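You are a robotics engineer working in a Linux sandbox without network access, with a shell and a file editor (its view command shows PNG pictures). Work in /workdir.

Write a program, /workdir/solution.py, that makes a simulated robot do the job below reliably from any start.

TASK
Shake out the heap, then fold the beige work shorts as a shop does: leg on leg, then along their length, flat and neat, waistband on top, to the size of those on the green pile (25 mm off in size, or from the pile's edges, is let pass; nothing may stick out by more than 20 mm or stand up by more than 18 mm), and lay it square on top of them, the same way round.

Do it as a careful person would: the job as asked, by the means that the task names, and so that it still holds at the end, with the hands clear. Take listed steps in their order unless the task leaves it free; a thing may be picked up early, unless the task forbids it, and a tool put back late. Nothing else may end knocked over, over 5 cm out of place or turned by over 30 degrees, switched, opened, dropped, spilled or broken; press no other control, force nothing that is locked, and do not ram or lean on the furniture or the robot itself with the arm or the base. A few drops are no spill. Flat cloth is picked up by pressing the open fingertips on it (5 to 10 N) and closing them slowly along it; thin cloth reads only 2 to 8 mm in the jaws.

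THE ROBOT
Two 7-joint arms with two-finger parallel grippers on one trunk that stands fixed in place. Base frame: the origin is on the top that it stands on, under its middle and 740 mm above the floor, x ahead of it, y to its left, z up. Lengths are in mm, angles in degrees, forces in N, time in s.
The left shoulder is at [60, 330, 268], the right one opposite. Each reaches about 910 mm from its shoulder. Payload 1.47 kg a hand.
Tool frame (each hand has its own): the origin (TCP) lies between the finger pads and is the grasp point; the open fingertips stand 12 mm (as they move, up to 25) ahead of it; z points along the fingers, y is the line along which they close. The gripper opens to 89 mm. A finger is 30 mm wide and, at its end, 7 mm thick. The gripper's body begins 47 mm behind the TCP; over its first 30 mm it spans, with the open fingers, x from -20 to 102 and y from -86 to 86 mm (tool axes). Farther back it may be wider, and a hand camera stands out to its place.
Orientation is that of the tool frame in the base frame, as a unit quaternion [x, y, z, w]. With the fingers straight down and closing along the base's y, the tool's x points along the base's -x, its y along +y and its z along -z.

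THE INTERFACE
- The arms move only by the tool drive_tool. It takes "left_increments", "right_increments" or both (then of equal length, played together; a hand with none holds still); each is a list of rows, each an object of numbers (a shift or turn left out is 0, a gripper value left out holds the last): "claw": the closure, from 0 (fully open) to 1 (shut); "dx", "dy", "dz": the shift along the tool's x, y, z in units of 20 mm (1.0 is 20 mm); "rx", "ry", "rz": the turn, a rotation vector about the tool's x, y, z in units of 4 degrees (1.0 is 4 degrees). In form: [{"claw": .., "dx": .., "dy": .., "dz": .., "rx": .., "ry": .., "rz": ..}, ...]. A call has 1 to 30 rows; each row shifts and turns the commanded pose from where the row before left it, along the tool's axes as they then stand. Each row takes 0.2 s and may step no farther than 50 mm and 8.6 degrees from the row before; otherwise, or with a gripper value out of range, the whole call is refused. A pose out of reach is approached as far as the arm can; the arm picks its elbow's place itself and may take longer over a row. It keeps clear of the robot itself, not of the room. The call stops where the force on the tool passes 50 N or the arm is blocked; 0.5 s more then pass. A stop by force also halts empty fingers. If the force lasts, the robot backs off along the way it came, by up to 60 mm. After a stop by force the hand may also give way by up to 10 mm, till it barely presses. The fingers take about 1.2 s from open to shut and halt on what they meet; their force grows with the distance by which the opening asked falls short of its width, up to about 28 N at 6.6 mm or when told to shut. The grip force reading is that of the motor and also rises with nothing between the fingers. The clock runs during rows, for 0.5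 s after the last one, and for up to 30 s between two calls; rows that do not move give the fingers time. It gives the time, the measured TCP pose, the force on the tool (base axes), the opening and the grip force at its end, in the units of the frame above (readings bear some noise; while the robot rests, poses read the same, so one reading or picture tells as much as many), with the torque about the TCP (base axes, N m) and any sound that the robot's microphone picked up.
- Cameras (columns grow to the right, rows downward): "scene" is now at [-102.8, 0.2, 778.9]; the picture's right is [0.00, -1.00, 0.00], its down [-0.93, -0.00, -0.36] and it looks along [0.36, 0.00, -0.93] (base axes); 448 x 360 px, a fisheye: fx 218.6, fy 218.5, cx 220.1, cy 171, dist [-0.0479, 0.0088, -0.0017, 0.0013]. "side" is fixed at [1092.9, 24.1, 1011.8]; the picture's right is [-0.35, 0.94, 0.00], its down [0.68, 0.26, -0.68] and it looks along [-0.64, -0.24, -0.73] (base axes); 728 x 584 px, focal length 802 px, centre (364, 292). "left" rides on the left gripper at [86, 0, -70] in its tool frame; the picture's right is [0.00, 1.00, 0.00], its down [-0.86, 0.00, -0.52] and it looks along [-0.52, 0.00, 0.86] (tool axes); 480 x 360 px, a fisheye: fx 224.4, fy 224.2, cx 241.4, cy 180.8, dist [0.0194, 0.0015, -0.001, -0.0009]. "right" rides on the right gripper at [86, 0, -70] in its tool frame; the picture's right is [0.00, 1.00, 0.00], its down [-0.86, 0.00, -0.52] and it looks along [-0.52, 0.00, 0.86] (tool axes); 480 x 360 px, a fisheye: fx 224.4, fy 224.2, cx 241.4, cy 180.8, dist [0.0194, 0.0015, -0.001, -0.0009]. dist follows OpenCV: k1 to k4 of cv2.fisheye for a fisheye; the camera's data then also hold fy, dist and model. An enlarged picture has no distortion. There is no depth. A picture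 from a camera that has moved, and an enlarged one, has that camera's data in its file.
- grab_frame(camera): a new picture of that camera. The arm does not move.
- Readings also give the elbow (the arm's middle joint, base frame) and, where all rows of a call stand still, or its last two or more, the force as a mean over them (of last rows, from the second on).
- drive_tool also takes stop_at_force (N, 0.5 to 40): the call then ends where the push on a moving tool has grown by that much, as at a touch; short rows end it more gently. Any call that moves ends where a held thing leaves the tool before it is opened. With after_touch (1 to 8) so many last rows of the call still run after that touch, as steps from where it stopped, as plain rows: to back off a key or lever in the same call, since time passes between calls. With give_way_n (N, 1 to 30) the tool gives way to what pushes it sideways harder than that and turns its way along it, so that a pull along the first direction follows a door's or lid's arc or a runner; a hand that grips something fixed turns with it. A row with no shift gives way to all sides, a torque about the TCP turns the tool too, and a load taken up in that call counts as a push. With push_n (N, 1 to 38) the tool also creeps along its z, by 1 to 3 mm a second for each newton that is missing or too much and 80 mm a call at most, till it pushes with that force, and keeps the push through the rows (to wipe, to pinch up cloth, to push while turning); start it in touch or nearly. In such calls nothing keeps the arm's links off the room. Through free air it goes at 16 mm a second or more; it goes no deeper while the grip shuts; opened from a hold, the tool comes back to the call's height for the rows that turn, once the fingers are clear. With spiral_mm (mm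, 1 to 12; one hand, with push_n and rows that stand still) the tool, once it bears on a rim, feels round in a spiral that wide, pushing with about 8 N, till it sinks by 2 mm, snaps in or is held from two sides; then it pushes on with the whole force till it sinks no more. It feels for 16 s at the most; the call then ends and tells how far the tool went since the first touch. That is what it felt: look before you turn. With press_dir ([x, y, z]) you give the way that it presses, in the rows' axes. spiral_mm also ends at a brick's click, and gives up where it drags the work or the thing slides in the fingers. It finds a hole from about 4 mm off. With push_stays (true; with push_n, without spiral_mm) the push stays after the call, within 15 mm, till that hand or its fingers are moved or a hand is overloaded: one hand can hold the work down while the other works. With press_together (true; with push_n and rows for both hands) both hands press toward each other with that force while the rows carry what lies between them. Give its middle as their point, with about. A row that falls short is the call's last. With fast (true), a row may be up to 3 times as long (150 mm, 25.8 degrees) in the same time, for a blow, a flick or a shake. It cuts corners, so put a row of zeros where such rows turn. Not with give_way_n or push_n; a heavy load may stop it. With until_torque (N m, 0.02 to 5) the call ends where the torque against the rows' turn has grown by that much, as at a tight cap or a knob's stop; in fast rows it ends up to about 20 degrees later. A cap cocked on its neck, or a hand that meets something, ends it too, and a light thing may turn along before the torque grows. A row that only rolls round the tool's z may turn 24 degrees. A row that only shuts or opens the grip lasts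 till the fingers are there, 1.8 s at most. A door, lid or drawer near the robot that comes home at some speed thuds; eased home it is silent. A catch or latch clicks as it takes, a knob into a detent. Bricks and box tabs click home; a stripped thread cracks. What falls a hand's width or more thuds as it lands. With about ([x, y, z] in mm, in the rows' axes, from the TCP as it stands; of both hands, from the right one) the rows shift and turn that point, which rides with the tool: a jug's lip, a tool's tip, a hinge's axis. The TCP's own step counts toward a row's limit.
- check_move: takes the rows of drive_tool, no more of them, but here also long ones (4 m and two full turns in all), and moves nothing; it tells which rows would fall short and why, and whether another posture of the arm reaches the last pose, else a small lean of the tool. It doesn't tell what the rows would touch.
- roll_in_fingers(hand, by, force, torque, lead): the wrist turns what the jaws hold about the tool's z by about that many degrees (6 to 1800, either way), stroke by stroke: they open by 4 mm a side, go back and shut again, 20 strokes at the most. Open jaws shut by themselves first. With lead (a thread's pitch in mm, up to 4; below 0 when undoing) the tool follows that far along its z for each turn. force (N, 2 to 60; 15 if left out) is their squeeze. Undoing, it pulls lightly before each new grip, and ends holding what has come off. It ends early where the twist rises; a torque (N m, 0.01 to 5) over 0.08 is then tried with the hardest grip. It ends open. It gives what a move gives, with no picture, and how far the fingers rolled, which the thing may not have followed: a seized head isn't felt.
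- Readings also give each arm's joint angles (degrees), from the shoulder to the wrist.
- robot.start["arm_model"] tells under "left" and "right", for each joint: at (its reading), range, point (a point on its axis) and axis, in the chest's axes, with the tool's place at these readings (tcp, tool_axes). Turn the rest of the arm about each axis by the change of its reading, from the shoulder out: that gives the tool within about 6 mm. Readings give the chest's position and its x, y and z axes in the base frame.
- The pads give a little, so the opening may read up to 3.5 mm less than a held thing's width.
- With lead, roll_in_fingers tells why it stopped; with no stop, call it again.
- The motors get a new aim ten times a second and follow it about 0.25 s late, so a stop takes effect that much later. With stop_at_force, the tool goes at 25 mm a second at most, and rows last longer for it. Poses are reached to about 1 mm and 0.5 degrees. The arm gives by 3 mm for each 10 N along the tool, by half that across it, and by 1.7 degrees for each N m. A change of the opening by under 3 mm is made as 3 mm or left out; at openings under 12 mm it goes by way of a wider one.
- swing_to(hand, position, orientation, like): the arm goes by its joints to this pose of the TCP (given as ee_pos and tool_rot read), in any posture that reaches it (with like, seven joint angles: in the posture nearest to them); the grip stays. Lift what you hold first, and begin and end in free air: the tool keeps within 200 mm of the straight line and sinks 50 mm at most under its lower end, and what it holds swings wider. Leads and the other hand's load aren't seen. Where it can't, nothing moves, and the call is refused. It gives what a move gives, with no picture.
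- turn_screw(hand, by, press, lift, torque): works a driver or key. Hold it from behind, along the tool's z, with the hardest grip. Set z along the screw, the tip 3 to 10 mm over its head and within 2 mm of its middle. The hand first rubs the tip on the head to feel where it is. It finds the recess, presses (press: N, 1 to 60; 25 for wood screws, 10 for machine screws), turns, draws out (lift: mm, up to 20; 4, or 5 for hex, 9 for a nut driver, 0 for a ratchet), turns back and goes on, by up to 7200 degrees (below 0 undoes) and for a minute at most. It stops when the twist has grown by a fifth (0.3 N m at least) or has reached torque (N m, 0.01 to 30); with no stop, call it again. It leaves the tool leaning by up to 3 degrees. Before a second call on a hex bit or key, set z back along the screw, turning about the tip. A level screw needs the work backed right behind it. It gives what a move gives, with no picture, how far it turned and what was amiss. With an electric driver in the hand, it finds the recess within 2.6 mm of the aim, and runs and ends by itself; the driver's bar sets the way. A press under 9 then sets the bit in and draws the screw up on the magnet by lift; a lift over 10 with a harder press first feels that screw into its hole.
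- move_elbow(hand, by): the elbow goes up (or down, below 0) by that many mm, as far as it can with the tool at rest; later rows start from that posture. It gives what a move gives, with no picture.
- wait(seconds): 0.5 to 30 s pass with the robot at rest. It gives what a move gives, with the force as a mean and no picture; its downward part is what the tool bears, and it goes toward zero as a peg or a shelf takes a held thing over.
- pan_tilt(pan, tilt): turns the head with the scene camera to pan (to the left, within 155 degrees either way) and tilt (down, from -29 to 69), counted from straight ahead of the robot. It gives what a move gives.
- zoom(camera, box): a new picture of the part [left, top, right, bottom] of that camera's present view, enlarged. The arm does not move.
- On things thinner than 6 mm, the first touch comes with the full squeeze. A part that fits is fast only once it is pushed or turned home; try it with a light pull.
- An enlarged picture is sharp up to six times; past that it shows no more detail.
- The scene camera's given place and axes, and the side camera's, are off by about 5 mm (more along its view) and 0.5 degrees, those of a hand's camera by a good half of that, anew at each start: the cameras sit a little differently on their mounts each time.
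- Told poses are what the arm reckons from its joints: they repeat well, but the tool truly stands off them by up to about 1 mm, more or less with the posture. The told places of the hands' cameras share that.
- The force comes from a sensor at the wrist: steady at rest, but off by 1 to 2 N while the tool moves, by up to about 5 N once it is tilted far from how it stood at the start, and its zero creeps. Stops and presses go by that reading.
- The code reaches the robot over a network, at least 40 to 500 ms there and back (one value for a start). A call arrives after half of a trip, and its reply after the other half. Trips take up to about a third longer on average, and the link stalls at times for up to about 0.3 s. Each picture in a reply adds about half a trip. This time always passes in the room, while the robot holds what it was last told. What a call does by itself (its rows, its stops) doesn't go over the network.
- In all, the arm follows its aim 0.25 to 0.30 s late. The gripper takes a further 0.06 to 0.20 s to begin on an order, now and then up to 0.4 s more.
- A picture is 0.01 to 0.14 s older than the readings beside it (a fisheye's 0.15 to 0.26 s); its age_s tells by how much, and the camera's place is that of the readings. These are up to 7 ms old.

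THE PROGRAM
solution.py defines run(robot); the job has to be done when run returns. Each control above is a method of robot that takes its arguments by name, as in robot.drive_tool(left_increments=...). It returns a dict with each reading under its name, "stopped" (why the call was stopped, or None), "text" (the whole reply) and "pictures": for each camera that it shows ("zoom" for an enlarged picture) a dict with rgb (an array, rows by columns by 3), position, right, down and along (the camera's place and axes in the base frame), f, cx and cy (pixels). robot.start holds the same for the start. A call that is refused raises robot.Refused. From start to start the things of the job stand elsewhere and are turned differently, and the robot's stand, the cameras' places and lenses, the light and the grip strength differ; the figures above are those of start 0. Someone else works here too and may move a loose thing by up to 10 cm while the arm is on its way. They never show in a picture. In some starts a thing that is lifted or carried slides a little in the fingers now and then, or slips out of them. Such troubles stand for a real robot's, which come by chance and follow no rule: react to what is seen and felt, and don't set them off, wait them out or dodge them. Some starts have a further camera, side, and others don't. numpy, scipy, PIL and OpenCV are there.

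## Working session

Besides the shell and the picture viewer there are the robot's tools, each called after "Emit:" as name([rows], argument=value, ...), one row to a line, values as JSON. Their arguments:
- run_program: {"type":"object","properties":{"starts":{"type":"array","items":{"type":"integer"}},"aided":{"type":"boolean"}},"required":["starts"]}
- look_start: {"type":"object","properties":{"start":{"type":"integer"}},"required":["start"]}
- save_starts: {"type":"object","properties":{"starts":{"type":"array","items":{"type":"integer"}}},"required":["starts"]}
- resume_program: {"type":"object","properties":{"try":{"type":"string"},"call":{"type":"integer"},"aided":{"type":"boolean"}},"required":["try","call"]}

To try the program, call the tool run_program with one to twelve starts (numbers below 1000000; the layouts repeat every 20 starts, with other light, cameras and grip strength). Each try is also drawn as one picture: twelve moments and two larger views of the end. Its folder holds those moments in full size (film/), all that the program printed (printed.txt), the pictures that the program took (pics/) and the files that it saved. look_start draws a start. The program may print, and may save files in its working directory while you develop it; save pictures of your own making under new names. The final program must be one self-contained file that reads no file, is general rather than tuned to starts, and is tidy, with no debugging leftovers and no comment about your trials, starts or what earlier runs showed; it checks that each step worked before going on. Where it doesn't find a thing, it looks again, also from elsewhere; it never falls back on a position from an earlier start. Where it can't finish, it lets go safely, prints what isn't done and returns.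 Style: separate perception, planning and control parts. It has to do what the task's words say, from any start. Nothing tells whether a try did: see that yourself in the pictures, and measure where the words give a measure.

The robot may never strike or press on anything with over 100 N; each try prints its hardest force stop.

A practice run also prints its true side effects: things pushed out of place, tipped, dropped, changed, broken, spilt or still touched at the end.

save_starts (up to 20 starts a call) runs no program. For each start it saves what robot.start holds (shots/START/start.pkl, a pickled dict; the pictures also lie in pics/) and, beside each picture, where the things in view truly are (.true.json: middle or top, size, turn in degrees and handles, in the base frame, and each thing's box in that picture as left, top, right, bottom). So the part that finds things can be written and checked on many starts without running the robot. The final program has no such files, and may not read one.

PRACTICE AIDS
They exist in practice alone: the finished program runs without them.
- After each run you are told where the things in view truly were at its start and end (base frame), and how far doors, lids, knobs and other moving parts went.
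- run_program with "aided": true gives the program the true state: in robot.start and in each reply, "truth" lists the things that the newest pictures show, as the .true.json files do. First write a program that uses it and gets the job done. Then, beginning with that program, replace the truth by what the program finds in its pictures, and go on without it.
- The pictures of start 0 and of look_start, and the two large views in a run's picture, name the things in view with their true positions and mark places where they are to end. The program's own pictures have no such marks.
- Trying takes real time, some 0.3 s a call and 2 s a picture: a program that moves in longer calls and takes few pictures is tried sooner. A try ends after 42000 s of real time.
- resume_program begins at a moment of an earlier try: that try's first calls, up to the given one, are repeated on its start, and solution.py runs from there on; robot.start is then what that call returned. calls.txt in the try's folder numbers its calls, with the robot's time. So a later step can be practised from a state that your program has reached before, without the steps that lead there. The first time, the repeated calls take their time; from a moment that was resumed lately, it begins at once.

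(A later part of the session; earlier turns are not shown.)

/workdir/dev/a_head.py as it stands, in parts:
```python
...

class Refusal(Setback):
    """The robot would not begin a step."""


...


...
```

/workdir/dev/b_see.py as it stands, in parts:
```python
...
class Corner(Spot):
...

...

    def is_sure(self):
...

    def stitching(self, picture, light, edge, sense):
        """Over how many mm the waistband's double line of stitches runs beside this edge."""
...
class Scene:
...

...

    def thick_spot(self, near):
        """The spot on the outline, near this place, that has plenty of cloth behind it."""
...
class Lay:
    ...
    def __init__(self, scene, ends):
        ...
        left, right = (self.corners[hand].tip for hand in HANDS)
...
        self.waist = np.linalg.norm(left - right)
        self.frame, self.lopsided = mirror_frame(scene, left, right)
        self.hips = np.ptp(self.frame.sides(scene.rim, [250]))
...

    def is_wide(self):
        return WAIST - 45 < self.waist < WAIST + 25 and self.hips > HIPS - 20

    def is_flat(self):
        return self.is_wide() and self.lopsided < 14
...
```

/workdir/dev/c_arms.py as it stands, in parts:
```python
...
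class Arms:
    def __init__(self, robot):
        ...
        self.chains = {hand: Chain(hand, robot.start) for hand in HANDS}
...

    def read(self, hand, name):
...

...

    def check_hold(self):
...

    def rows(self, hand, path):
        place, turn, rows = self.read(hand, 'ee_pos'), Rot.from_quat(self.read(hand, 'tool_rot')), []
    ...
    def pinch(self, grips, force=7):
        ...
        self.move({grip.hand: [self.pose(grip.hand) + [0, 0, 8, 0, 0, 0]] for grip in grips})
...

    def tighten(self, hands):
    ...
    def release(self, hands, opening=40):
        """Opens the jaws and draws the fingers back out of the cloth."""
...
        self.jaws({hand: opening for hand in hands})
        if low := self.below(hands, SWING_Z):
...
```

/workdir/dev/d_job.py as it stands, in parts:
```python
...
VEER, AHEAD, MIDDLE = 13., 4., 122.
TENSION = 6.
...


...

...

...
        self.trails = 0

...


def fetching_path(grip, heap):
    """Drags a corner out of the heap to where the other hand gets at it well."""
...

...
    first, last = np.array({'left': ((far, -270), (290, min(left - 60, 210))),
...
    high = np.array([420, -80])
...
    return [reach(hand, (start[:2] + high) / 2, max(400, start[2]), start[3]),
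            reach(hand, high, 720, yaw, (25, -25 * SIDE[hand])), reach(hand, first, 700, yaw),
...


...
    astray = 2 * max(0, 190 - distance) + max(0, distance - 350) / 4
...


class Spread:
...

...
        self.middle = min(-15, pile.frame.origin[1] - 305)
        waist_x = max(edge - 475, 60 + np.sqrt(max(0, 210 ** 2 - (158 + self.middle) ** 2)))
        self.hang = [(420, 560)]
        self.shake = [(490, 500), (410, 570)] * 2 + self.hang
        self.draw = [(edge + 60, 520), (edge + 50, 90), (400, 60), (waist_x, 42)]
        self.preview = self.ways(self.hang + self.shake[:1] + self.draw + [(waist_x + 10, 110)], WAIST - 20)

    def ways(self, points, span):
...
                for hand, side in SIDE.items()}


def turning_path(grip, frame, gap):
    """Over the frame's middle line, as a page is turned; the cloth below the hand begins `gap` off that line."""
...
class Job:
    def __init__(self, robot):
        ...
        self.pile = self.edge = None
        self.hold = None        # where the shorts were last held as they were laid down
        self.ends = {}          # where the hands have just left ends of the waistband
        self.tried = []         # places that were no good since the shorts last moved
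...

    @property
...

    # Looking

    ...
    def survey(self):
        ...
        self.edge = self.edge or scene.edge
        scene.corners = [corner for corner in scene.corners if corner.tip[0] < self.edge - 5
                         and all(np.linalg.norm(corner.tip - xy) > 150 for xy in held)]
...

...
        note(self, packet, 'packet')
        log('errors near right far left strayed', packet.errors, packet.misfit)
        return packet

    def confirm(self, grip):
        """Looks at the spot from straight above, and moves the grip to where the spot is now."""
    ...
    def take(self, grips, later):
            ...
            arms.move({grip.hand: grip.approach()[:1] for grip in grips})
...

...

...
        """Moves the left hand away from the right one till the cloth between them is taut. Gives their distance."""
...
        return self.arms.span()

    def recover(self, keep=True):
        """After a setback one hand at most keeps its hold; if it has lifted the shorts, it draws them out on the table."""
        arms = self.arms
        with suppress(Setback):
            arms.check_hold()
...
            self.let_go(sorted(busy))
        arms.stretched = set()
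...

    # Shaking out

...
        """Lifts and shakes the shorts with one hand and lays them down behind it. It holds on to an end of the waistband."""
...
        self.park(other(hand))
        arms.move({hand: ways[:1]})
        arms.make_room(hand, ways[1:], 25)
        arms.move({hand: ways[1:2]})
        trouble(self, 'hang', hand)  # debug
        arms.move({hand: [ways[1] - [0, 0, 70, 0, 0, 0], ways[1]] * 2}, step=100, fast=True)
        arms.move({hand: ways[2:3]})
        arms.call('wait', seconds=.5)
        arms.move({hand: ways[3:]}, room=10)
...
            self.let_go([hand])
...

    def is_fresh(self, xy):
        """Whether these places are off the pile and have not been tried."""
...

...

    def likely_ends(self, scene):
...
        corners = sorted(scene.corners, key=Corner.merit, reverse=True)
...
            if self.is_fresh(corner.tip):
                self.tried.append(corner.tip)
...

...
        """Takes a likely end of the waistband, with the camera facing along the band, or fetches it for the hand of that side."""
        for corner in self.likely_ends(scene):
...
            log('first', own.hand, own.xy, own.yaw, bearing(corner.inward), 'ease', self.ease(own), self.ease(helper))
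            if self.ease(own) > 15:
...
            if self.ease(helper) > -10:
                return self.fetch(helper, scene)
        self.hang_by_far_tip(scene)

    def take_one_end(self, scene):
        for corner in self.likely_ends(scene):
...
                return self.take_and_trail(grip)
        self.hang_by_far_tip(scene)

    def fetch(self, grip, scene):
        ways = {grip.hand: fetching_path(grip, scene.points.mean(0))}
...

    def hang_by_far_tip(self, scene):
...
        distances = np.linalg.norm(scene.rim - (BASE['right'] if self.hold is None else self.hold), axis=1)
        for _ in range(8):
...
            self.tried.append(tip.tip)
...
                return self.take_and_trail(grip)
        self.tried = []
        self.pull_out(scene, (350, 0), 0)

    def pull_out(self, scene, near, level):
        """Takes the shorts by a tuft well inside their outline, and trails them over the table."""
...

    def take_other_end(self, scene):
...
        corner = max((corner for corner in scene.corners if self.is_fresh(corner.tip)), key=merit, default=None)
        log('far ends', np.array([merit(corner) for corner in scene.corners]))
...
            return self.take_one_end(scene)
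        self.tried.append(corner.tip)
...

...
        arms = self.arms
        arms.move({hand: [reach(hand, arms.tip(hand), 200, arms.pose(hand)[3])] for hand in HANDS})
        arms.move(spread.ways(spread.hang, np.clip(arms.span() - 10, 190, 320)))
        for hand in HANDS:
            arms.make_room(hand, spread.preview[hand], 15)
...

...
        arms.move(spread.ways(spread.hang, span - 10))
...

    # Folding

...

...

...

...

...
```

```bash
cd /workdir; tar czf bak/dev036.tgz dev; python3 - <<'E'
import re
def sub(s,a,b,n=1):
    assert s.count(a)>=1,a
    assert n is None or s.count(a)==n,(a,s.count(a))
    return s.replace(a,b)
def between(s,a,b,new):
    i=s.index(a); j=s.index(b,i); return s[:i]+new+s[j:]

# ---- head
s=open('dev/a_head.py').read()
s=sub(s,'''class Refusal(Setback):
    """The robot would not begin a step."""
''','''class Refusal(Setback):
    """The robot would not begin a step."""


class Miss(Setback):
    """The cloth does not come up between the fingers at this place."""
''')
open('dev/a_head.py','w').write(s)

# ---- perception
s=open('dev/b_see.py').read()
s=between(s,'    def is_sure(self):','    def stitching(','''    def is_likely(self):
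        return self.stitches >= 15 and 75 <= self.angle <= 122

    def is_sure(self):
        return self.stitches >= 22 and 75 <= self.angle <= 106

''')
s=between(s,'    def band_side(self, holder):','    def thick_spot(','''    def near_side(self, holder):
        """The way across the shorts that trail from this place, toward the robot."""
        across = left_of(unit(self.points.mean(0) - holder))
        return -across * np.sign(across[0])

''')
s=sub(s,'''        self.waist = np.linalg.norm(left - right)
''','''        self.corners['left'].band, self.corners['right'].band = unit(right - left), unit(left - right)
        self.waist = np.linalg.norm(left - right)
''')
open('dev/b_see.py','w').write(s)

# ---- arms
s=open('dev/c_arms.py').read()
s=sub(s,'''        self.holding, self.stretched = set(), set()
''','''        self.holding = {}       # the grips of the hands that hold the shorts, the older one first
        self.stretched = set()  # the hands that are to work with the elbow swung in
''')
s=between(s,'    def check_hold(self):','    def rows(','''    def forget(self, hands):
        self.holding = {hand: grip for hand, grip in self.holding.items() if hand not in hands}

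    def check_hold(self):
        if empty := [hand for hand in self.holding if self.read(hand, 'width') < .6]:
            self.forget(empty)
            raise Setback(f'the {empty[0]} hand has lost the shorts')

''')
s=sub(s,'''        hands = [grip.hand for grip in grips]
        self.tighten(hands)
        self.holding |= {hand for hand in hands if self.read(hand, 'width') > 1}
''','''        self.tighten([grip.hand for grip in grips])
        self.holding |= {grip.hand: grip for grip in grips if self.read(grip.hand, 'width') > 1}
''')
s=sub(s,"        self.holding -= set(hands)\n","        self.forget(hands)\n")
open('dev/c_arms.py','w').write(s)

# ---- job
s=open('dev/d_job.py').read()
s=sub(s,'TENSION = 6.\n','''TENSION = 6.
TURNS = {'facing': (0, 90, 180, 250, 45), 'averted': (180, 250, 0, 90, 215)}
LAYING_OUT, DRAGGING = ((.3, 500), (.65, 260), (1, 45)), ((.35, 620), (.7, 480), (1, 300), (1, 45))
''')
s=sub(s,'''def fetching_path(''','''class EndGrip(Grip):
    """A grip on what is taken for an end of the waistband. The hand's camera is facing along the band, or averted from it."""

    def __init__(self, hand, corner, facing=None):
        super().__init__(hand, corner, NIP, facing)
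        self.camera = 'facing' if heading(self.yaw) @ corner.band > 0 else 'averted'
        self.trails = 0

    def turn(self):
        """How the hand is turned for the next trail. At first the band comes to lie on the robot's side."""
        return TURNS[self.camera][self.trails % len(TURNS[self.camera])]


def fetching_path(''')
s=between(s,'def trail_path(','def turning_path(','''def trail_path(grip, start, edge, pile):
    """Up till the shorts hang from this hand, and down along the table, so that they trail out behind it."""
    hand, far, left = grip.hand, min(edge - 120, 520), pile.frame.origin[1]
    turn, stations = (grip.turn(), LAYING_OUT) if isinstance(grip, EndGrip) else (0, DRAGGING)
    first, last = np.array({'left': ((far, -270), (290, min(left - 60, 210))),
                            'right': ((far, left - 100), (380, -320 if turn else -345))}[hand])
    high = np.array([420, -80])
    yaw = near_angle(bearing(last - first) + 90 * SIDE[hand], natural_yaw(hand, high)) + turn * SIDE[hand]
    return [reach(hand, (start[:2] + high) / 2, max(400, start[2]), start[3]),
            reach(hand, high, 720, yaw, (25, -25 * SIDE[hand])), reach(hand, first, 700, yaw),
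            *[reach(hand, first + share * (last - first), z, yaw) for share, z in stations]]


def far_end_merit(corner, holder, scene, trails):
    """How much a corner of the trailed shorts looks like the far end of the waistband that is held at this place."""
    offset, stitches = corner.tip - holder, min(corner.stitches, 30)
    distance, expected = np.linalg.norm(offset), trails == 1 and offset @ scene.near_side(holder) > 20
    astray = 2 * max(0, 190 - distance) + max(0, distance - 350) / 4
    return stitches / 2 + min(distance - 250, 60) / 10 - max(0, corner.angle - 108) / 3 - astray - (0 if expected else 12)


class Spread:
    """Waypoints (ahead, height) of both hands with these grips on the waistband."""

    def __init__(self, edge, pile, grips):
        self.yaws = {grip.hand: SIDE[grip.hand] * {'facing': -110, 'averted': 70}[grip.camera] for grip in grips}
        self.middle = min(-15, pile.frame.origin[1] - 305)
        waist_x = max(edge - 475, 60 + np.sqrt(max(0, 210 ** 2 - (158 + self.middle) ** 2)))
        self.hang = [(420, 560)]
        self.shake = [(490, 500), (410, 570)] * 2 + self.hang
        self.draw = [(edge + 60, 520), (edge + 50, 90), (400, 60), (waist_x, 42)]
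        self.preview = self.ways(self.hang + self.shake[:1] + self.draw + [(waist_x + 10, 110)], WAIST - 20)

    def ways(self, points, span):
        return {hand: [reach(hand, (x, self.middle + side * span / 2), z, self.yaws[hand]) for x, z in points]
                for hand, side in SIDE.items()}


''')
s=between(s,"        self.anchor = None      #","    # Looking",'''        self.hold = None        # where the shorts were last held as they were laid down
        self.ends = {}          # where the hands have just left ends of the waistband
        self.tried = []         # places that were no good since the shorts last moved
        self.folded = False

    @property
    def anchor(self):
        """The older of the grips that hold an end of the waistband."""
        return next((grip for grip in self.arms.holding.values() if isinstance(grip, EndGrip)), None)

''')
s=between(s,"        if self.anchor:\n            turn =","        scene.corners = [corner","")
s=between(s,"    def look_at_packet(self):","    def confirm(",'''    def look_at_packet(self, aside=0):
        packet, _ = self.look('left', [self.pile.points.mean(0) - [0, aside], *LOOKOUTS], partial(Packet, self.pile))
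        note(self, packet, 'packet')
        log('errors near right far left strayed', packet.errors, packet.misfit)
        return packet

''')
s=sub(s,"raise Setback('the cloth does not come up between the fingers')","raise Miss('the cloth does not come up between the fingers')")
s=sub(s,'''        if self.anchor in hands:
            self.anchor = None
''','')
s=between(s,"    def stretch(self","    def is_fresh(",'''    def stretch(self, direction, force, most):
        """Moves the left hand away from the right one till the cloth between them is taut. Gives their distance."""
        goal = self.arms.pose('left') + np.r_[(most - self.arms.span()) * direction, 0, 0, 0, 0]
        self.arms.move({'left': [goal]}, step=10, stop_at_force=force)
        return self.arms.span()

    def recover(self, keep=True):
        """After a setback one hand at most keeps its hold; if it has lifted the shorts, it draws them out on the table."""
        arms = self.arms
        with suppress(Setback):
            arms.check_hold()
        lifted = [grip for hand, grip in arms.holding.items() if not arms.below([hand], 100)]
        trailed = [self.anchor] if self.anchor and self.anchor.trails else []
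        kept = (trailed + sorted(lifted, key=lambda grip: grip is not self.anchor))[:keep]
        if busy := {*arms.holding, *arms.below(HANDS, HOVER_Z + 40)} - {grip.hand for grip in kept}:
            self.let_go(sorted(busy))
        arms.stretched = set()
        if kept and kept[0] in lifted:
            self.trail(kept[0])

    # Shaking out

    def trail(self, grip):
        """Lifts and shakes the shorts with one hand and lays them down behind it. It holds on to an end of the waistband."""
        arms, hand = self.arms, grip.hand
        ways = trail_path(grip, arms.pose(hand), self.edge, self.pile)
        self.tried, self.ends, self.hold = [ways[-1][:2]], {}, ways[-1][:2]
        log('trail', hand, *([grip.camera, grip.turn()] if isinstance(grip, EndGrip) else []))
        if isinstance(grip, EndGrip):
            grip.trails += 1
        self.park(other(hand))
        arms.move({hand: ways[:1]})
        arms.make_room(hand, ways[1:], 25)
        arms.move({hand: ways[1:2]})
        trouble(self, 'hang', hand)  # debug
        arms.move({hand: [ways[1] - [0, 0, 70, 0, 0, 0], ways[1]] * 2}, step=100, fast=True)
        arms.move({hand: ways[2:3]})
        arms.call('wait', seconds=.5)
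        arms.move({hand: ways[3:]}, room=10)
        if not isinstance(grip, EndGrip):
            self.let_go([hand])

    def take_and_trail(self, grip):
        self.take([grip], {grip.hand: trail_path(grip, grip.above(TOUCH_Z), self.edge, self.pile)})
        self.trail(grip)

''')
s=between(s,"    def likely_ends(self","    def fetch(",'''    def easiest(self, kind, spot):
        """This kind of grip with the hand that gets at the spot better, or None if neither does."""
        eases = {grip: self.ease(grip) for grip in (kind(hand, spot) for hand in HANDS[::1 if spot.tip[1] > -80 else -1])}
        log('eases', spot.tip, [(grip.hand, round(grip.yaw), round(ease)) for grip, ease in eases.items()])
        return max(eases, key=eases.get) if max(eases.values()) > 0 else None

    def likely_ends(self, scene):
        """Gives, the likeliest first, the corners not yet tried that may be ends of the waistband."""
        corners = sorted(scene.corners, key=Corner.merit, reverse=True)
        just_left = [scene.corner_at(place) for place in self.ends.values() if corners]
        for corner in just_left + [corner for corner in corners if self.hold is None or corner.is_likely()]:
            if self.is_fresh(corner.tip):
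                self.tried.append(corner.tip)
                yield corner

    def take_from_heap(self, scene):
        """Takes a likely end of the waistband, with the camera facing along the band, or fetches it for the hand of that side."""
        for corner in self.likely_ends(scene):
            own, helper = EndGrip(corner.hand(), corner, bearing(corner.band)), Grip(other(corner.hand()), corner)
            log('first', own.hand, own.xy, own.yaw, bearing(corner.inward), 'ease', self.ease(own), self.ease(helper))
            if self.ease(own) > 15:
                return self.take_and_trail(own)
            if self.ease(helper) > -10:
                return self.fetch(helper, scene)
        self.hang_by_far_tip(scene)

    def take_one_end(self, scene):
        for corner in self.likely_ends(scene):
            if grip := self.easiest(EndGrip, corner):
                return self.take_and_trail(grip)
        self.hang_by_far_tip(scene)

''')
s=between(s,"    def hang_by_far_tip(","    def pull_out(",'''    def hang_by_far_tip(self, scene):
        """Trails the shorts by the place farthest from the last hold. From a hem, an end of the waistband hangs low."""
        distances = np.linalg.norm(scene.rim - (BASE['right'] if self.hold is None else self.hold), axis=1)
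        for _ in range(8):
            tip = Corner(scene.rim, np.argmax(distances * self.is_fresh(scene.rim) * (scene.rim[:, 0] < self.edge - 40)))
            self.tried.append(tip.tip)
            log('far tip')
            if grip := self.easiest(partial(Grip, bite=PLEAT), tip):
                return self.take_and_trail(grip)
        self.tried = []
        self.pull_out(scene, (350, 0), 0)

''')
s=between(s,"    def take_other_end(","    # Folding",'''    def take_other_end(self, scene):
        """Takes the waistband's far end and spreads the shorts. If it is hidden, they are trailed again another way round."""
        anchor, holder = self.anchor, self.arms.tip(self.anchor.hand)
        merit = partial(far_end_merit, holder=holder, scene=scene, trails=anchor.trails)
        corner = max((corner for corner in scene.corners if self.is_fresh(corner.tip)), key=merit, default=None)
        log('far ends', np.array([merit(corner) for corner in scene.corners]))
        if corner is None or merit(corner) < -3:
            mistaken = any(corner.is_sure() and np.linalg.norm(corner.tip - holder) > WAIST + 40 for corner in scene.corners)
            if not mistaken and anchor.trails < len(TURNS[anchor.camera]):
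                return self.trail(anchor)
            self.let_go([anchor.hand])
            return self.take_one_end(scene)
        self.tried.append(corner.tip)
        corner.band = unit(holder - corner.tip)
        grip = EndGrip(other(anchor.hand), corner, bearing(-corner.band))
        spread = Spread(self.edge, self.pile, [anchor, grip])
        log('second', grip.hand, grip.xy, grip.yaw, grip.camera, np.linalg.norm(corner.tip - holder))
        self.take([grip], {grip.hand: [grip.above(200), *spread.preview[grip.hand]]})
        if self.stretches_as_waistband(spread):
            return self.shake_and_lay(spread)
        kept = anchor if anchor.trails < 3 else grip
        self.arms.move(spread.ways(spread.hang, np.clip(self.arms.span() - 60, 190, 300)))
        self.let_go([other(kept.hand)])
        self.trail(kept)

    def stretches_as_waistband(self, spread):
        """Lifts the shorts with both hands and feels whether there is a waist's width of cloth between them."""
        arms = self.arms
        arms.move({hand: [reach(hand, arms.tip(hand), 200, arms.pose(hand)[3])] for hand in HANDS})
        arms.move(spread.ways(spread.hang, np.clip(arms.span() - 10, 190, 320)))
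        for hand in HANDS:
            arms.make_room(hand, spread.preview[hand], 15)
        span = self.stretch(heading(90), TENSION, WAIST + 35)
        log('span', span - 3)
        return WAIST - 50 < span < WAIST + 20

    def shake_and_lay(self, spread):
        arms, span = self.arms, self.arms.span() - 3
        arms.move(spread.ways(spread.hang, span - 10))
        trouble(self, 'spread')  # debug
        arms.move(spread.ways(spread.shake, span - 10), step=120, fast=True)
        arms.move(spread.ways(spread.draw, span), step=35)
        self.ends = {hand: arms.tip(hand) for hand in HANDS}
        self.tried, self.hold = [], np.mean(list(self.ends.values()), 0)
        self.let_go()

    def shake_out(self):
        """One step toward shorts that lie flat. Gives their lay once they do."""
        scene = self.survey()
        if self.pile is None:
            self.find_pile(GRID[largest(scene.colours['green'])])
        if self.anchor:
            return self.take_other_end(scene)
        if np.mean(self.pile.beyond(scene.points) < 0) > .25:
            return self.pull_out(self.look_at_packet(), self.pile.frame.place(0, 150), PILE_TOP + 15)
        if len(self.ends) == 2 and scene.corners:
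            lay = Lay(scene, self.ends)
            if lay.is_flat():
                return lay
            if not lay.is_wide():
                self.ends = {}
        return self.take_from_heap(scene) if self.hold is None else self.take_one_end(scene)

''')
s=sub(s,"Grip('left', lay.corners['right'])]","EndGrip('left', lay.corners['right'])]")
s=sub(s,'''        self.arms.stretched, self.ends = {'right'}, {}
        self.take(grips, ways)
''','''        self.arms.stretched = {'right'}
        self.take(grips, ways)
        self.ends = {}
''')
s=sub(s,"self.stretch(lay.frame.axes[1], 2.5) - 4","self.stretch(lay.frame.axes[1], 2.5, arms.span() + 200) - 4")
s=between(s,"    def checked_packet(","def run(robot):",'''    def checked_packet(self, most):
        """Looks at the shorts on the pile, and once more from elsewhere before it finds them badly laid."""
        for aside in (0, 90):
            packet = self.look_at_packet(aside)
            if packet.misfit <= most:
                return packet
        self.folded = False
        raise Setback(f'the folded shorts are {packet.misfit:.0f} mm off the edges or the size of the pile')

    def advance(self):
        """Does the next step. True once the job is done."""
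        if self.folded:
            self.pat_flat(self.checked_packet(28))
            return bool(self.checked_packet(25))
        if lay := self.shake_out():
            self.fold_onto_pile(lay, self.fold_leg_on_leg(lay))
            self.folded = True
        return False

    def work(self, steps=60, seconds=1400):
        """Gives what went wrong last, or None once the job is done."""
        failure, setbacks = 'the shorts do not come to lie flat', 0
        for _ in range(steps):
            if self.arms.state['clock'] > seconds and not self.folded or setbacks > 8:
                break
            try:
                if setbacks:
                    self.recover(keep=setbacks < 3)
                if self.advance():
                    return None
                setbacks = 0
            except Setback as setback:
                log('SETBACK', setback)
                failure, setbacks = str(setback), setbacks + 1
                if setbacks > 1:
                    self.ends.pop('left', None)
                elif not isinstance(setback, Miss):
                    self.tried = self.tried[:-1]
        return failure

    def clear_away(self):
        for step in (self.recover, partial(self.recover, keep=False), *(partial(self.park, hand) for hand in HANDS)):
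            with suppress(Setback):
                step()


''')
open('dev/d_job.py','w').write(s)
E
grep -n "anchor\|holding" dev/d_job.py dev/c_arms.py | cut -c1-170
```

```text
dev/d_job.py:173:    def anchor(self):
dev/d_job.py:175:        return next((grip for grip in self.arms.holding.values() if isinstance(grip, EndGrip)), None)
dev/d_job.py:180:        if hand not in self.arms.holding and np.linalg.norm(self.arms.pose(hand) - PARK[hand]) > 10:
dev/d_job.py:200:        hand = 'left' if 'right' in self.arms.holding else 'right'
dev/d_job.py:201:        held = [self.arms.tip(holder) for holder in self.arms.holding]
dev/d_job.py:250:            grips = [grip for grip in grips if grip.hand not in arms.holding
dev/d_job.py:277:        lifted = [grip for hand, grip in arms.holding.items() if not arms.below([hand], 100)]
dev/d_job.py:278:        trailed = [self.anchor] if self.anchor and self.anchor.trails else []
dev/d_job.py:279:        kept = (trailed + sorted(lifted, key=lambda grip: grip is not self.anchor))[:keep]
dev/d_job.py:280:        if busy := {*arms.holding, *arms.below(HANDS, HOVER_Z + 40)} - {grip.hand for grip in kept}:
dev/d_job.py:381:        anchor, holder = self.anchor, self.arms.tip(self.anchor.hand)
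dev/d_job.py:382:        merit = partial(far_end_merit, holder=holder, scene=scene, trails=anchor.trails)
dev/d_job.py:387:            if not mistaken and anchor.trails < len(TURNS[anchor.camera]):
dev/d_job.py:388:                return self.trail(anchor)
dev/d_job.py:389:            self.let_go([anchor.hand])
dev/d_job.py:393:        grip = EndGrip(other(anchor.hand), corner, bearing(-corner.band))
dev/d_job.py:394:        spread = Spread(self.edge, self.pile, [anchor, grip])
dev/d_job.py:399:        kept = anchor if anchor.trails < 3 else grip
dev/d_job.py:430:        if self.anchor:
dev/c_arms.py:12:        self.holding = {}       # the grips of the hands that hold the shorts, the older one first
dev/c_arms.py:38:        self.holding = {hand: grip for hand, grip in self.holding.items() if hand not in hands}
dev/c_arms.py:41:        if empty := [hand for hand in self.holding if self.read(hand, 'width') < .6]:
dev/c_arms.py:145:        self.holding |= {grip.hand: grip for grip in grips if self.read(grip.hand, 'width') > 1}
```

```bash
cd /workdir; python3 - <<'E'
def sub(s,a,b,n=1):
    assert s.count(a)==n,(a,s.count(a))
    return s.replace(a,b)
def between(s,a,b,new):
    i=s.index(a); j=s.index(b,i); return s[:i]+new+s[j:]
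s=open('dev/d_job.py').read()
s=sub(s,"TURNS = {'facing': (0, 90, 180, 250, 45), 'averted': (180, 250, 0, 90, 215)}","TURNS = {'facing': (0, 90, 180, 30), 'averted': (180, 250, 0, 150)}")
s=between(s,"        grip = EndGrip(other(anchor.hand), corner, bearing(-corner.band))","    def stretches_as_waistband",'''        log('second', corner.tip, np.linalg.norm(corner.tip - holder))
        self.take_and_spread([anchor, EndGrip(other(anchor.hand), corner, bearing(-corner.band))])

    def take_and_spread(self, grips):
        """Spreads the shorts by these two grips. If they turn out not to be the waistband's ends, one of them trails on."""
        spread, new = Spread(self.edge, self.pile, grips), [grip for grip in grips if grip.hand not in self.arms.holding]
        self.take(new, {grip.hand: [grip.above(200), *spread.preview[grip.hand]] for grip in new})
        if self.stretches_as_waistband(spread):
            return self.shake_and_lay(spread)
        kept, dropped = grips if grips[0].trails < 3 else grips[::-1]
        self.arms.move(spread.ways(spread.hang, np.clip(self.arms.span() - 60, 190, 300)))
        self.let_go([dropped.hand])
        self.trail(kept)

''')
s=sub(s,'''        arms, span = self.arms, self.arms.span() - 3
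''','''        arms, span = self.arms, self.arms.span() - 3
        self.spreads += 1
        for grip in arms.holding.values():
            grip.trails = 0
''')
s=sub(s,'''            if not lay.is_wide():
                self.ends = {}
''','''            if not lay.is_wide():
                self.ends = {}
            if lay.shows_waist() and self.spreads < 2:
                return self.take_and_spread([EndGrip(hand, lay.corners[hand], 90) for hand in HANDS[::-1]])
''')
s=sub(s,"self.tried, self.ends, self.hold = [ways[-1][:2]], {}, ways[-1][:2]","self.tried, self.ends, self.hold, self.spreads = [ways[-1][:2]], {}, ways[-1][:2], 0")
s=sub(s,"        self.folded = False\n\n    @property","        self.spreads = 0        # how often they have been spread since they were last trailed\n        self.folded = False\n\n    @property")
open('dev/d_job.py','w').write(s)
s=open('dev/b_see.py').read()
s=between(s,"    def is_wide(self):","    def is_flat(",'''    def shows_waist(self):
        return WAIST - 45 < self.waist < WAIST + 25

    def is_wide(self):
        return self.shows_waist() and self.hips > HIPS - 20

''')
open('dev/b_see.py','w').write(s)
E
cat > tmp/k9.py <<'E'
exec(open('/workdir/dev/mock.py').read())
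L=pickle.load(open('/workdir/tmp/lays.pkl','rb'))
def scn(cs,mean):
    s=Scene.__new__(Scene); s.corners=cs; s.points=np.array([mean],float); return s
def stretcher(j,spans):
    a=j.arms
    def st(d,f,most):
        s=spans.pop(0); p=a.pose('left'); p[1]+=s-a.span(); a.move({'left':[p]}); return a.span()
    j.stretch=st
for k in map(int,sys.argv[1:]):
    E,po,ang,B,inw=L[k]; print('==',k,L[k])
    # respread
    r,j=make(E,po,ang); a=j.arms; j.pile.beyond=lambda xy:100; stretcher(j,[365])
    g=[EndGrip(h,corner((300,-100),0),90) for h in HANDS]; sp=Spread(E,j.pile,g); wx=sp.draw[-1][0]-8
    cs={'left':corner((wx,sp.middle+180),-45,-1),'right':corner((wx,sp.middle-180),45,1)}
    gs=[EndGrip(h,cs[h],90) for h in HANDS[::-1]]; print([(g.camera,round(g.yaw),g.above(40)) for g in gs])
    goto(j,'right',LOOKOUTS[0]); r.reset(); attempt(r,'respread',lambda:j.take_and_spread(gs))
    for h in HANDS:
      for band in (1,-1):
        r,j=make(E,po,ang); a=j.arms; j.pile.beyond=lambda xy:100; stretcher(j,[250,365])
        g=EndGrip(h,corner((400,-50),10,band)); attempt(r,'first %s %s'%(h,g.camera),lambda:j.take_and_trail(g))
        for i in range(3):
            t=g.turn(); attempt(r,'  turn %d'%t,lambda:j.trail(g)); goto(j,other(h),LOOKOUTS[0]); r.report('    look')
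            if i==1:
                g.trails=2; A=corner(a.tip(h)+[-100*(h=='right')-20,-270*SIDE[h]],20*SIDE[h],band); A.stitches=40
                attempt(r,'  short spread',lambda:j.take_other_end(scn([A],[480,-50]))); g.trails=3
        A=corner(a.tip(h)+[-100*(h=='right')-20,-300*SIDE[h]],20*SIDE[h],band); A.stitches=40
        attempt(r,'  spread',lambda:j.take_other_end(scn([A],[480,-50]))); print('    ',j.anchor,j.ends)
      r,j=make(E,po,ang); attempt(r,'drag '+h,lambda:j.take_and_trail(Grip(h,corner((400,-50),10),PLEAT)))
E
time python3 tmp/k9.py 7 2>&1 | cut -c1-220
```

```text
== 7 (np.float64(670.0), (336.3, 228.5), 1.0, (365.6, -322.1), 30.961359251394555)
[('facing', 135, array([ 259., -246.,   40.,  135.,  -13.,   -5.])), ('averted', 45, array([253.,  96.,  40.,  45.,   0.,  -0.]))]
    pair_room [70. 14. 70.] {'left': array([ 50., -30.,   0., 153.,   0.,  57.,  95.]), 'right': array([   3.,  -59.,   18.,  166.,   16.,   72., -128.])}
respread L 112 R (10, [624.0, -258.0, 81.0], [-14, 31, 25, 103, -17, 49, -92]) gap 165 miss 0
first left averted L 93 R 49 gap 227 miss 0
    make_room left -24.0 88.21394638369065
    swing holding left [355.  44. 400.] [ 41.   4. -34.   0.  -8.  -1.   8.]
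  turn 250 L 88 R 49 gap 227 miss 0
    look L 88 R 71 gap 284 miss 0
  turn 0 L 88 R 49 gap 181 miss 0
    look L 88 R 71 gap 287 miss 0
  short spread L 88 R 40 gap 99 miss 0
  turn 150 L 38 R 49 gap 209 miss 0
    look L 86 R 71 gap 305 miss 0
  spread L 34 R 26 gap 160 miss 0
     None {'left': array([254., 104.]), 'right': array([ 254., -257.])}
first left facing L 93 R 49 gap 181 miss 0
  turn 90 L 25 R 49 gap 208 miss 0
    look L 86 R 71 gap 305 miss 0
  turn 180 L 78 R 49 gap 227 miss 0
    look L 91 R 71 gap 299 miss 0
    make_room left 23.899401497942296 87.87486862679316
    swing holding left [412. -23. 560.] [  65.  -25. -104.    2.   39.   -9.  -20.]
  short spread L 77 R 40 gap 47 miss 0
  turn 30 L 88 R 49 gap 167 miss 0
    look L 88 R 71 gap 288 miss 0
  spread L 88 R 26 gap 132 miss 0
     None {'left': array([254., 104.]), 'right': array([ 254., -257.])}
drag left L 95 R 49 gap 181 miss 0
first right facing L 148 R 40 gap 254 miss 0
  turn 90 L 148 R 50 gap 287 miss 0
    look L 92 R 76 gap 153 miss 0
  turn 180 L 148 R 58 gap 253 miss 0
    look L 92 R 68 gap 128 miss 0
    make_room right -23.045316704000015 26.158115071790974
    swing holding right [ 419. -216.  560.] [ 42.   2. -37.   0.  -4.  -0.   3.]
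  short spread L 108 R 47 gap 50 miss 0
  turn 30 L 145 R (24, [407.0, -92.0, 650.0], [16, -26, 7, 89, 17, 74, -107]) gap 288 miss 0
    look L 94 R 36 gap 168 miss 0
  spread L 113 R 27 gap 147 miss 0
     None {'left': array([254., 104.]), 'right': array([ 254., -257.])}
first right averted L 148 R 61 gap 326 miss 0
  turn 250 L 148 R 34 gap 283 miss 0
    look L 92 R 34 gap 136 miss 0
  turn 0 L 148 R 34 gap 254 miss 0
    look L 92 R 44 gap 170 miss 0
    make_room right 9.574647691936207 9.008163889451339
    make_room right -130.933391879483 47.49667151255949
    swing holding right [ 417. -128.  560.] [ 48.  28.  -2.   3. -37. -12.  24.]
  short spread L 97 R 44 gap 110 miss 0
  turn 150 L 145 R 52 gap 328 miss 0
    look L 94 R 66 gap 128 miss 0
    make_room right 0.6200515557370068 12.603063239253174
    swing holding right [ 419. -230.  560.] [ 2.  2.  1.  0. -2. -1.  1.]
  spread L 113 R (10, [720.0, -258.0, 90.0], [-139, -67, 114, 68, 59, 79, 51]) gap 114 miss 0
     None {'left': array([254., 104.]), 'right': array([ 254., -257.])}
    make_room right -193.92851279026036 6.1937679233271865
    swing holding right [422. -63. 400.] [ 35.  20. -18.   1. -20.  -6.  16.]
drag right L 148 R (12, [380.0, -345.0, 150.0], [-33, -27, 31, 153, 17, 52, -171]) gap 243 miss 0
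real	0m20.779s
user	0m20.810s
sys	0m0.074s
```

```bash
cd /workdir; sed -i 's/else (0, DRAGGING)/else (90, DRAGGING)/' dev/d_job.py; time python3 tmp/k9.py 1 12 3 2>&1 | grep -v "look L\|None {" | cut -c1-200
```

```text
== 1 (np.float64(577.0), (226.3, 308.5), -7.0, (244.5, -281.3), 8.001182730027562)
[('facing', 135, array([ 218., -183.,   40.,  135.,  -10.,  -10.])), ('averted', 45, array([216., 154.,  40.,  45.,  -6.,   7.]))]
    pair_room [70. 24. 70.] {'left': array([ 48., -50.,   0., 164.,   0.,  66.,  93.]), 'right': array([  10.,  -63.,   29.,  165.,   26.,   76., -118.])}
respread L 78 R (15, [595.0, -196.0, 86.0], [-17, 30, 35, 107, -22, 50, -81]) gap 144 miss 0
first left averted L 88 R 49 gap 190 miss 0
  turn 250 L 31 R 49 gap 190 miss 0
  turn 0 L 88 R 49 gap 169 miss 0
    make_room left -10.607637762230851 78.00330170403254
    swing holding left [417. 115. 560.] [113.  30. -62.   3. -42. -12.  27.]
  short spread L 50 R 49 gap 100 miss 0
  turn 150 L 86 R 49 gap 181 miss 0
  spread L 86 R 27 gap 159 miss 0
first left facing L 89 R 49 gap 169 miss 0
    make_room left 24.608993533746613 65.82584290250114
    swing holding left [356.  65. 400.] [12.  2. -9.  0. -3. -1.  3.]
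  turn 90 L 46 R 49 gap 173 miss 0
  turn 180 L 48 R 49 gap 190 miss 0
  short spread L 82 R 49 gap 44 miss 0
  turn 30 L 88 R 49 gap 143 miss 0
  spread L 88 R 27 gap 130 miss 0
drag left L 89 R 49 gap 173 miss 0
first right facing L 148 R 39 gap 175 miss 0
    make_room right -150.61291243102357 68.77918940145062
    swing holding right [444. 190. 700.] [  4. -12. -23.  -2.  26.   8.  -9.]
  turn 90 L 148 R 54 gap 203 miss 0
    make_room right 15.379084204103435 63.317503767366475
    swing holding right [ 400. -200.  400.] [ 9.  4. -4.  0. -5. -2.  5.]
  turn 180 L 148 R 65 gap 247 miss 0
    make_room right -11.53585676627847 48.29538526800957
    swing holding right [ 418. -155.  560.] [-46. -23.   8.  -2.  30.   8. -21.]
    make_room right -23.174948243016722 63.11002744445645
    swing holding right [415. -98. 560.] [ 39.  26.   3.   3. -35. -11.  22.]
  short spread L 108 R 63 gap 45 miss 0
  turn 30 L 145 R 43 gap 217 miss 0
    make_room right -132.0363168395197 49.05769349667537
    swing holding right [ 418. -169.  560.] [-27. -19.  -5.  -2.  24.   8. -17.]
  spread L 86 R 37 gap 144 miss 0
first right averted L 148 R 52 gap 245 miss 0
    make_room right -17.84552793983959 32.31926848268148
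    swing holding right [ 400. -200.  400.] [15. 10. -4.  1. -9. -6. 10.]
  turn 250 L 148 R 32 gap 218 miss 0
  turn 0 L 148 R 32 gap 175 miss 0
    make_room right -7.710412262073987 42.71059504263718
    make_room right -27.800384836732377 48.31863361280591
    swing holding right [ 418. -155.  560.] [ 17.  14.  15.   3. -22. -12.  12.]
    make_room right -143.524579149264 28.256082592142093
    swing holding right [415. -98. 560.] [ 39.  26.   3.   3. -35. -11.  22.]
  short spread L 97 R (-8, [380.0, -345.0, 200.0], [-37, -33, 31, 147, 18, 63, -173]) gap 103 miss 0
    make_room right 19.88981065382646 70.10034067370611
    swing holding right [ 400. -212.  400.] [ 9.  3. -6.  0. -4. -1.  4.]
  turn 150 L 145 R 25 gap 247 miss 0
    make_room right -10.22585838227402 50.67035478136074
    swing holding right [ 418. -169.  560.] [  9.   8.   8.   2. -12.  -6.   7.]
  spread L 86 R 41 gap 128 miss 0
drag right L 148 R 69 gap 203 miss 0
== 12 (np.float64(580.0), (262.7, 289.7), -1.0, (309.6, -306.9), 27.088168072198464)
[('facing', 135, array([ 218., -183.,   40.,  135.,  -10.,  -10.])), ('averted', 45, array([216., 154.,  40.,  45.,  -6.,   7.]))]
    pair_room [70. 24. 70.] {'left': array([ 48., -49.,   0., 164.,   0.,  65.,  93.]), 'right': array([  10.,  -63.,   29.,  165.,   26.,   76., -118.])}
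respread L 79 R (14, [597.0, -196.0, 86.0], [-17, 31, 35, 107, -22, 50, -81]) gap 144 miss 0
first left averted L 88 R 49 gap 193 miss 0
  turn 250 L 37 R 49 gap 193 miss 0
  turn 0 L 88 R 49 gap 170 miss 0
    make_room left -7.685718590079169 74.85176694846359
    swing holding left [417. 115. 560.] [113.  30. -62.   3. -41. -12.  26.]
  short spread L 52 R 49 gap 100 miss 0
  turn 150 L 86 R 49 gap 182 miss 0
  spread L 86 R 27 gap 159 miss 0
first left facing L 89 R 49 gap 170 miss 0
  turn 90 L 33 R 49 gap 175 miss 0
  turn 180 L 78 R 49 gap 193 miss 0
  short spread L 33 R 49 gap 44 miss 0
  turn 30 L 66 R 49 gap 145 miss 0
  spread L (24, [479.0, 164.0, 549.0], [-73, -4, 90, 65, 4, 105, -91]) R 27 gap 130 miss 0
drag left L 88 R 49 gap 175 miss 0
first right facing L 148 R 39 gap 190 miss 0
  turn 90 L 148 R 32 gap 218 miss 0
  turn 180 L 148 R 65 gap 257 miss 0
    make_room right -10.923290924371713 47.09661701463142
    swing holding right [ 418. -155.  560.] [-47. -23.   9.  -2.  30.   8. -21.]
    make_room right -22.46091209926486 63.535533282292576
    swing holding right [415. -98. 560.] [ 39.  26.   3.   3. -35. -11.  22.]
  short spread L 108 R 64 gap 45 miss 0
  turn 30 L 145 R 43 gap 233 miss 0
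    make_room right -130.53825607394288 47.843881746949876
    swing holding right [ 418. -169.  560.] [-30. -20.  -3.  -2.  26.   8. -18.]
  spread L 87 R 36 gap 144 miss 0
first right averted L 148 R 54 gap 249 miss 0
    make_room right -16.580301395805634 32.33892649203932
    swing holding right [ 400. -200.  400.] [15. 10. -4.  1. -9. -6. 10.]
  turn 250 L 148 R 32 gap 234 miss 0
  turn 0 L 148 R 32 gap 190 miss 0
    make_room right -0.5396511855981316 41.38736158886741
    make_room right -25.667495202254607 47.119747437001195
    swing holding right [ 418. -155.  560.] [ 16.  14.  14.   3. -21. -12.  11.]
    make_room right -154.75455924712048 33.083734149537804
    swing holding right [415. -98. 560.] [ 39.  26.   3.   3. -35. -11.  22.]
  short spread L 97 R (-1, [380.0, -345.0, 200.0], [-35, -32, 30, 147, 17, 62, -172]) gap 103 miss 0
    make_room right 23.14719333140897 69.75501876679886
    swing holding right [ 400. -212.  400.] [ 9.  3. -5.  0. -4. -1.  4.]
  turn 150 L 145 R 27 gap 261 miss 0
    make_room right -8.6900389432275 49.20638128466953
    swing holding right [ 418. -169.  560.] [  9.   8.   7.   2. -12.  -6.   7.]
  spread L 87 R 39 gap 129 miss 0
drag right L 148 R 68 gap 218 miss 0
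Traceback (most recent call last):
  File "/workdir/tmp/k9.py", line 11, in <module>
    E,po,ang,B,inw=L[k]; print('==',k,L[k])
                   ~^^^
KeyError: 3
real	0m46.411s
user	0m46.526s
sys	0m0.048s
```

```bash
cd /workdir; cat > dev/x_exp.py <<'E'
PLAN={}
def vary():
    PLAN.update({101:{'post':1,'pull':1},112:{'post':1},105:{'post':1,'pull':1},107:{'post':1,'pull':1},110:{'respread':1,'post':1},
      108:{'hang':1},113:{'hang':1},102:{'hang':1},114:{'spread':'left'},116:{'spread':'right'},106:{'F1':'right'},109:{'F2':'left'}}.get(START,{}))
    BUDGET[0]=620
    log('VARY',PLAN)
def trouble(job,stage,hand=None,ways=None):
    if stage not in PLAN: return
    who=PLAN.pop(stage); hand=hand or who; a=job.arms
    if ways: a.move({h:w[:2] for h,w in ways.items()},step=30)
    log('DROP',stage,hand); a.jaws({hand:25}); a.call('wait',seconds=.5); a.jaws({hand:0}); a.check_hold()
_flat=Lay.is_flat
Lay.is_flat=lambda s:_flat(s) and not PLAN.pop('respread',0)
_shake=Job.shake_out
def shake_out(job):
    lay=_shake(job)
    if lay:
        log('FLAT t=%.0f'%job.arms.state['clock'])
        if job.arms.state['clock']>420: raise Out()
    return lay
Job.shake_out=shake_out
def side_look(job):
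    job.park('left'); job.robot.pan_tilt(pan=30,tilt=60); rep=job.robot.grab_frame(camera='scene'); brief(truth(rep))
    for cam,p in (('scene',rep['pictures']['scene']),('side',job.robot.start['pictures'].get('side'))):
        if p: brief(truth(job.robot.zoom(camera=cam,box=box_round(p,job.pile.points.mean(0),200))))
_adv=Job.advance
def advance(job):
    done=_adv(job)
    if done:
        log('DONE t=%.0f'%job.arms.state['clock'])
        if PLAN.pop('post',0):
            side_look(job); job.arms.call('wait',seconds=10); log('AFTER WAIT'); p=job.look_at_packet()
            if START in (112,110):
                job.pat_flat(p); log('SECOND PAT'); job.look_at_packet()
        if PLAN.pop('pull',0): job.folded=False; return False
    return done
Job.advance=advance
E
dev/mk.sh; sed -n '/def pat_flat/,/def checked_packet/p' dev/d_job.py; cat dev/x_p2.py; grep -h "top " runs/033_start22/log.txt | tail -3 | cut -c1-300; ls runs/033_start22
```

```text
    def pat_flat(self, packet):
        rows = patting_rows(self.pile.frame, packet)
        self.arms.begin('left', [rows[0][0] + [0, 0, 100, 0, 0, 0], rows[0][-2], rows[-1][1]])
        self.arms.jaws({'left': 20})
        for row in rows:
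            self.arms.move({'left': row[:1]})
            for first in range(0, len(row), 15):
                try:
                    self.arms.move({'left': row[first:first + 15]})
                except Setback:
                    log('HARD PAT')
                    self.arms.rise(['left'])
            if row is rows[2] or row is rows[5]: peek(self)  # debug
        self.arms.rise(['left'], 220)

    def checked_packet(self, most):
def vary(): pass
def _run(robot):
    job=Job(robot); a=job.arms; i=pickle.load(open('/workdir/runs/031_start7/view06.pkl','rb')); F=Frame(*i['frame'])
    n=[0]
    def side():
        a.begin('left',[PARK['left']])
        a.begin('right',[pose(F.place(140,-230),190,-90,(0,55))]); a.jaws({'right':89}); a.move({'right':[pose(F.place(140,-230),130,-90,(0,55))]})
        rep=robot.zoom(camera='right',box=[110,110,370,230]); p=rep['pictures']['zoom']; n[0]+=1
        pickle.dump(p,open('side%d.pkl'%n[0],'wb')); cv2.imwrite('side%d.png'%n[0],p['rgb'][...,::-1]); log('SIDE'); brief(truth(rep))
        a.move({'right':[pose(F.place(140,-230),220,-90,(0,55))]}); job.park('right')
    def top():
        t=truth(robot.grab_frame(camera='left')); log('TOP',t and t['top_z'])
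    def pats(row,z=23):
        P=lambda xy,h: reach('left',xy,PILE_TOP+h,F.angle)
        a.move({'left':[P(row[0],65)]})
        for k in range(0,len(row),3):
            a.move({'left':[P(xy,h) for xy in row[k:k+3] for h in (62,z,z,z,62)]},step=45,planned=True)
        top()
    side()
    a.begin('left',[reach('left',F.place(250,30),200,F.angle),reach('left',F.place(250,280),55,F.angle),reach('left',F.place(20,30),55,F.angle)]); a.jaws({'left':20})
    for j,(al,w) in enumerate([(258,255),(232,255),(204,250),(176,240),(146,230),(116,215),(86,205),(56,190),(28,175)]):
        row=[F.place(al,c) for c in np.linspace(25,w-8,5 if w>215 else 4)]; log('ROW',al)
        pats(row[::1 if j%2==0 else -1])
    a.rise(['left'],220); side()
   own [[341, 535, 34], [312, 549, 44], [287, 470, 40], [282, 424, 56]] neck [292.0, 288.0, 34.0] open 0.29 top 77.0 corners [[530, 275, 45], [513, 539, 46], [309, 547, 56], [289, 273, 42]]
   own [[341, 535, 34], [312, 549, 44], [286, 470, 40], [278, 425, 53]] neck [292.0, 288.0, 34.0] open 0.3 top 67.0 corners [[530, 274, 44], [514, 540, 45], [309, 547, 56], [288, 272, 41]]
   own [[341, 534, 34], [312, 549, 44], [285, 470, 39], [274, 425, 46]] neck [291.0, 286.0, 34.0] open 0.3 top 67.0 corners [[530, 274, 44], [514, 540, 45], [308, 547, 56], [287, 267, 35]]
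calls.txt
film
film.png
log.txt
pics
printed.txt
solution.py
view01.pkl
view01.png
view02.pkl
view02.png
view03.pkl
view03.png
view04.pkl
view04.png
view05.pkl
view05.png
view06.pkl
view06.png
view07.pkl
view07.png
```

```bash
cd /workdir; python3 -m pyflakes --version; cat > tmp/undef.py <<'E'
import ast,builtins,sys,symtable
src=open(sys.argv[1]).read(); top=symtable.symtable(src,'s','exec')
G={s.get_name() for s in top.get_symbols() if s.is_assigned() or s.is_imported() or s.is_namespace()}|set(dir(builtins))
used=set()
def walk(t):
    for s in t.get_symbols():
        if s.is_referenced() and (s.is_global() or t is top):
            used.add(s.get_name())
            if s.get_name() not in G: print('undefined',s.get_name(),'in',t.get_name())
    for c in t.get_children(): walk(c)
walk(top); print('unused globals',sorted(G-used-set(dir(builtins))))
tree=ast.parse(src); attrs={n.attr for n in ast.walk(tree) if isinstance(n,ast.Attribute) and isinstance(n.ctx,ast.Load)}
defs={f.name for c in ast.walk(tree) if isinstance(c,ast.ClassDef) for f in c.body if isinstance(f,ast.FunctionDef)}|{n.attr for n in ast.walk(tree) if isinstance(n,ast.Attribute) and isinstance(n.ctx,ast.Store)}
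print('unused members',sorted(d for d in defs-attrs if not d.startswith('__')))
own={n.attr for n in ast.walk(tree) if isinstance(n,ast.Attribute) and isinstance(n.value,(ast.Name,ast.Attribute)) and getattr(n.value,'id',getattr(n.value,'attr','')) in ('self','arms','scene','grip','corner','lay','spread','anchor','pile','packet','frame','job')}
print('unknown members',sorted(own-defs))
E
python3 tmp/undef.py solution.py; sed -n '/    def recover/,/    def fold_leg_on_leg/p' dev/d_job.py | grep -n "def \|ends" | head -50
```

```text
unused globals []
unused members []
unknown members []
1:    def recover(self, keep=True):
17:    def trail(self, grip):
21:        self.tried, self.ends, self.hold, self.spreads = [ways[-1][:2]], {}, ways[-1][:2], 0
37:    def take_and_trail(self, grip):
41:    def is_fresh(self, xy):
45:    def ease(self, grip):
51:    def easiest(self, kind, spot):
57:    def likely_ends(self, scene):
58:        """Gives, the likeliest first, the corners not yet tried that may be ends of the waistband."""
60:        just_left = [scene.corner_at(place) for place in self.ends.values() if corners]
66:    def take_from_heap(self, scene):
68:        for corner in self.likely_ends(scene):
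77:    def take_one_end(self, scene):
78:        for corner in self.likely_ends(scene):
83:    def fetch(self, grip, scene):
87:        self.tried, self.ends = [], {grip.hand: self.arms.tip(grip.hand)}
90:    def hang_by_far_tip(self, scene):
102:    def pull_out(self, scene, near, level):
108:    def take_other_end(self, scene):
113:        log('far ends', np.array([merit(corner) for corner in scene.corners]))
125:    def take_and_spread(self, grips):
126:        """Spreads the shorts by these two grips. If they turn out not to be the waistband's ends, one of them trails on."""
136:    def stretches_as_waistband(self, spread):
147:    def shake_and_lay(self, spread):
156:        self.ends = {hand: arms.tip(hand) for hand in HANDS}
157:        self.tried, self.hold = [], np.mean(list(self.ends.values()), 0)
160:    def shake_out(self):
169:        if len(self.ends) == 2 and scene.corners:
170:            lay = Lay(scene, self.ends)
174:                self.ends = {}
181:    def fold_leg_on_leg(self, lay):
python3.13: No module named pyflakes
```

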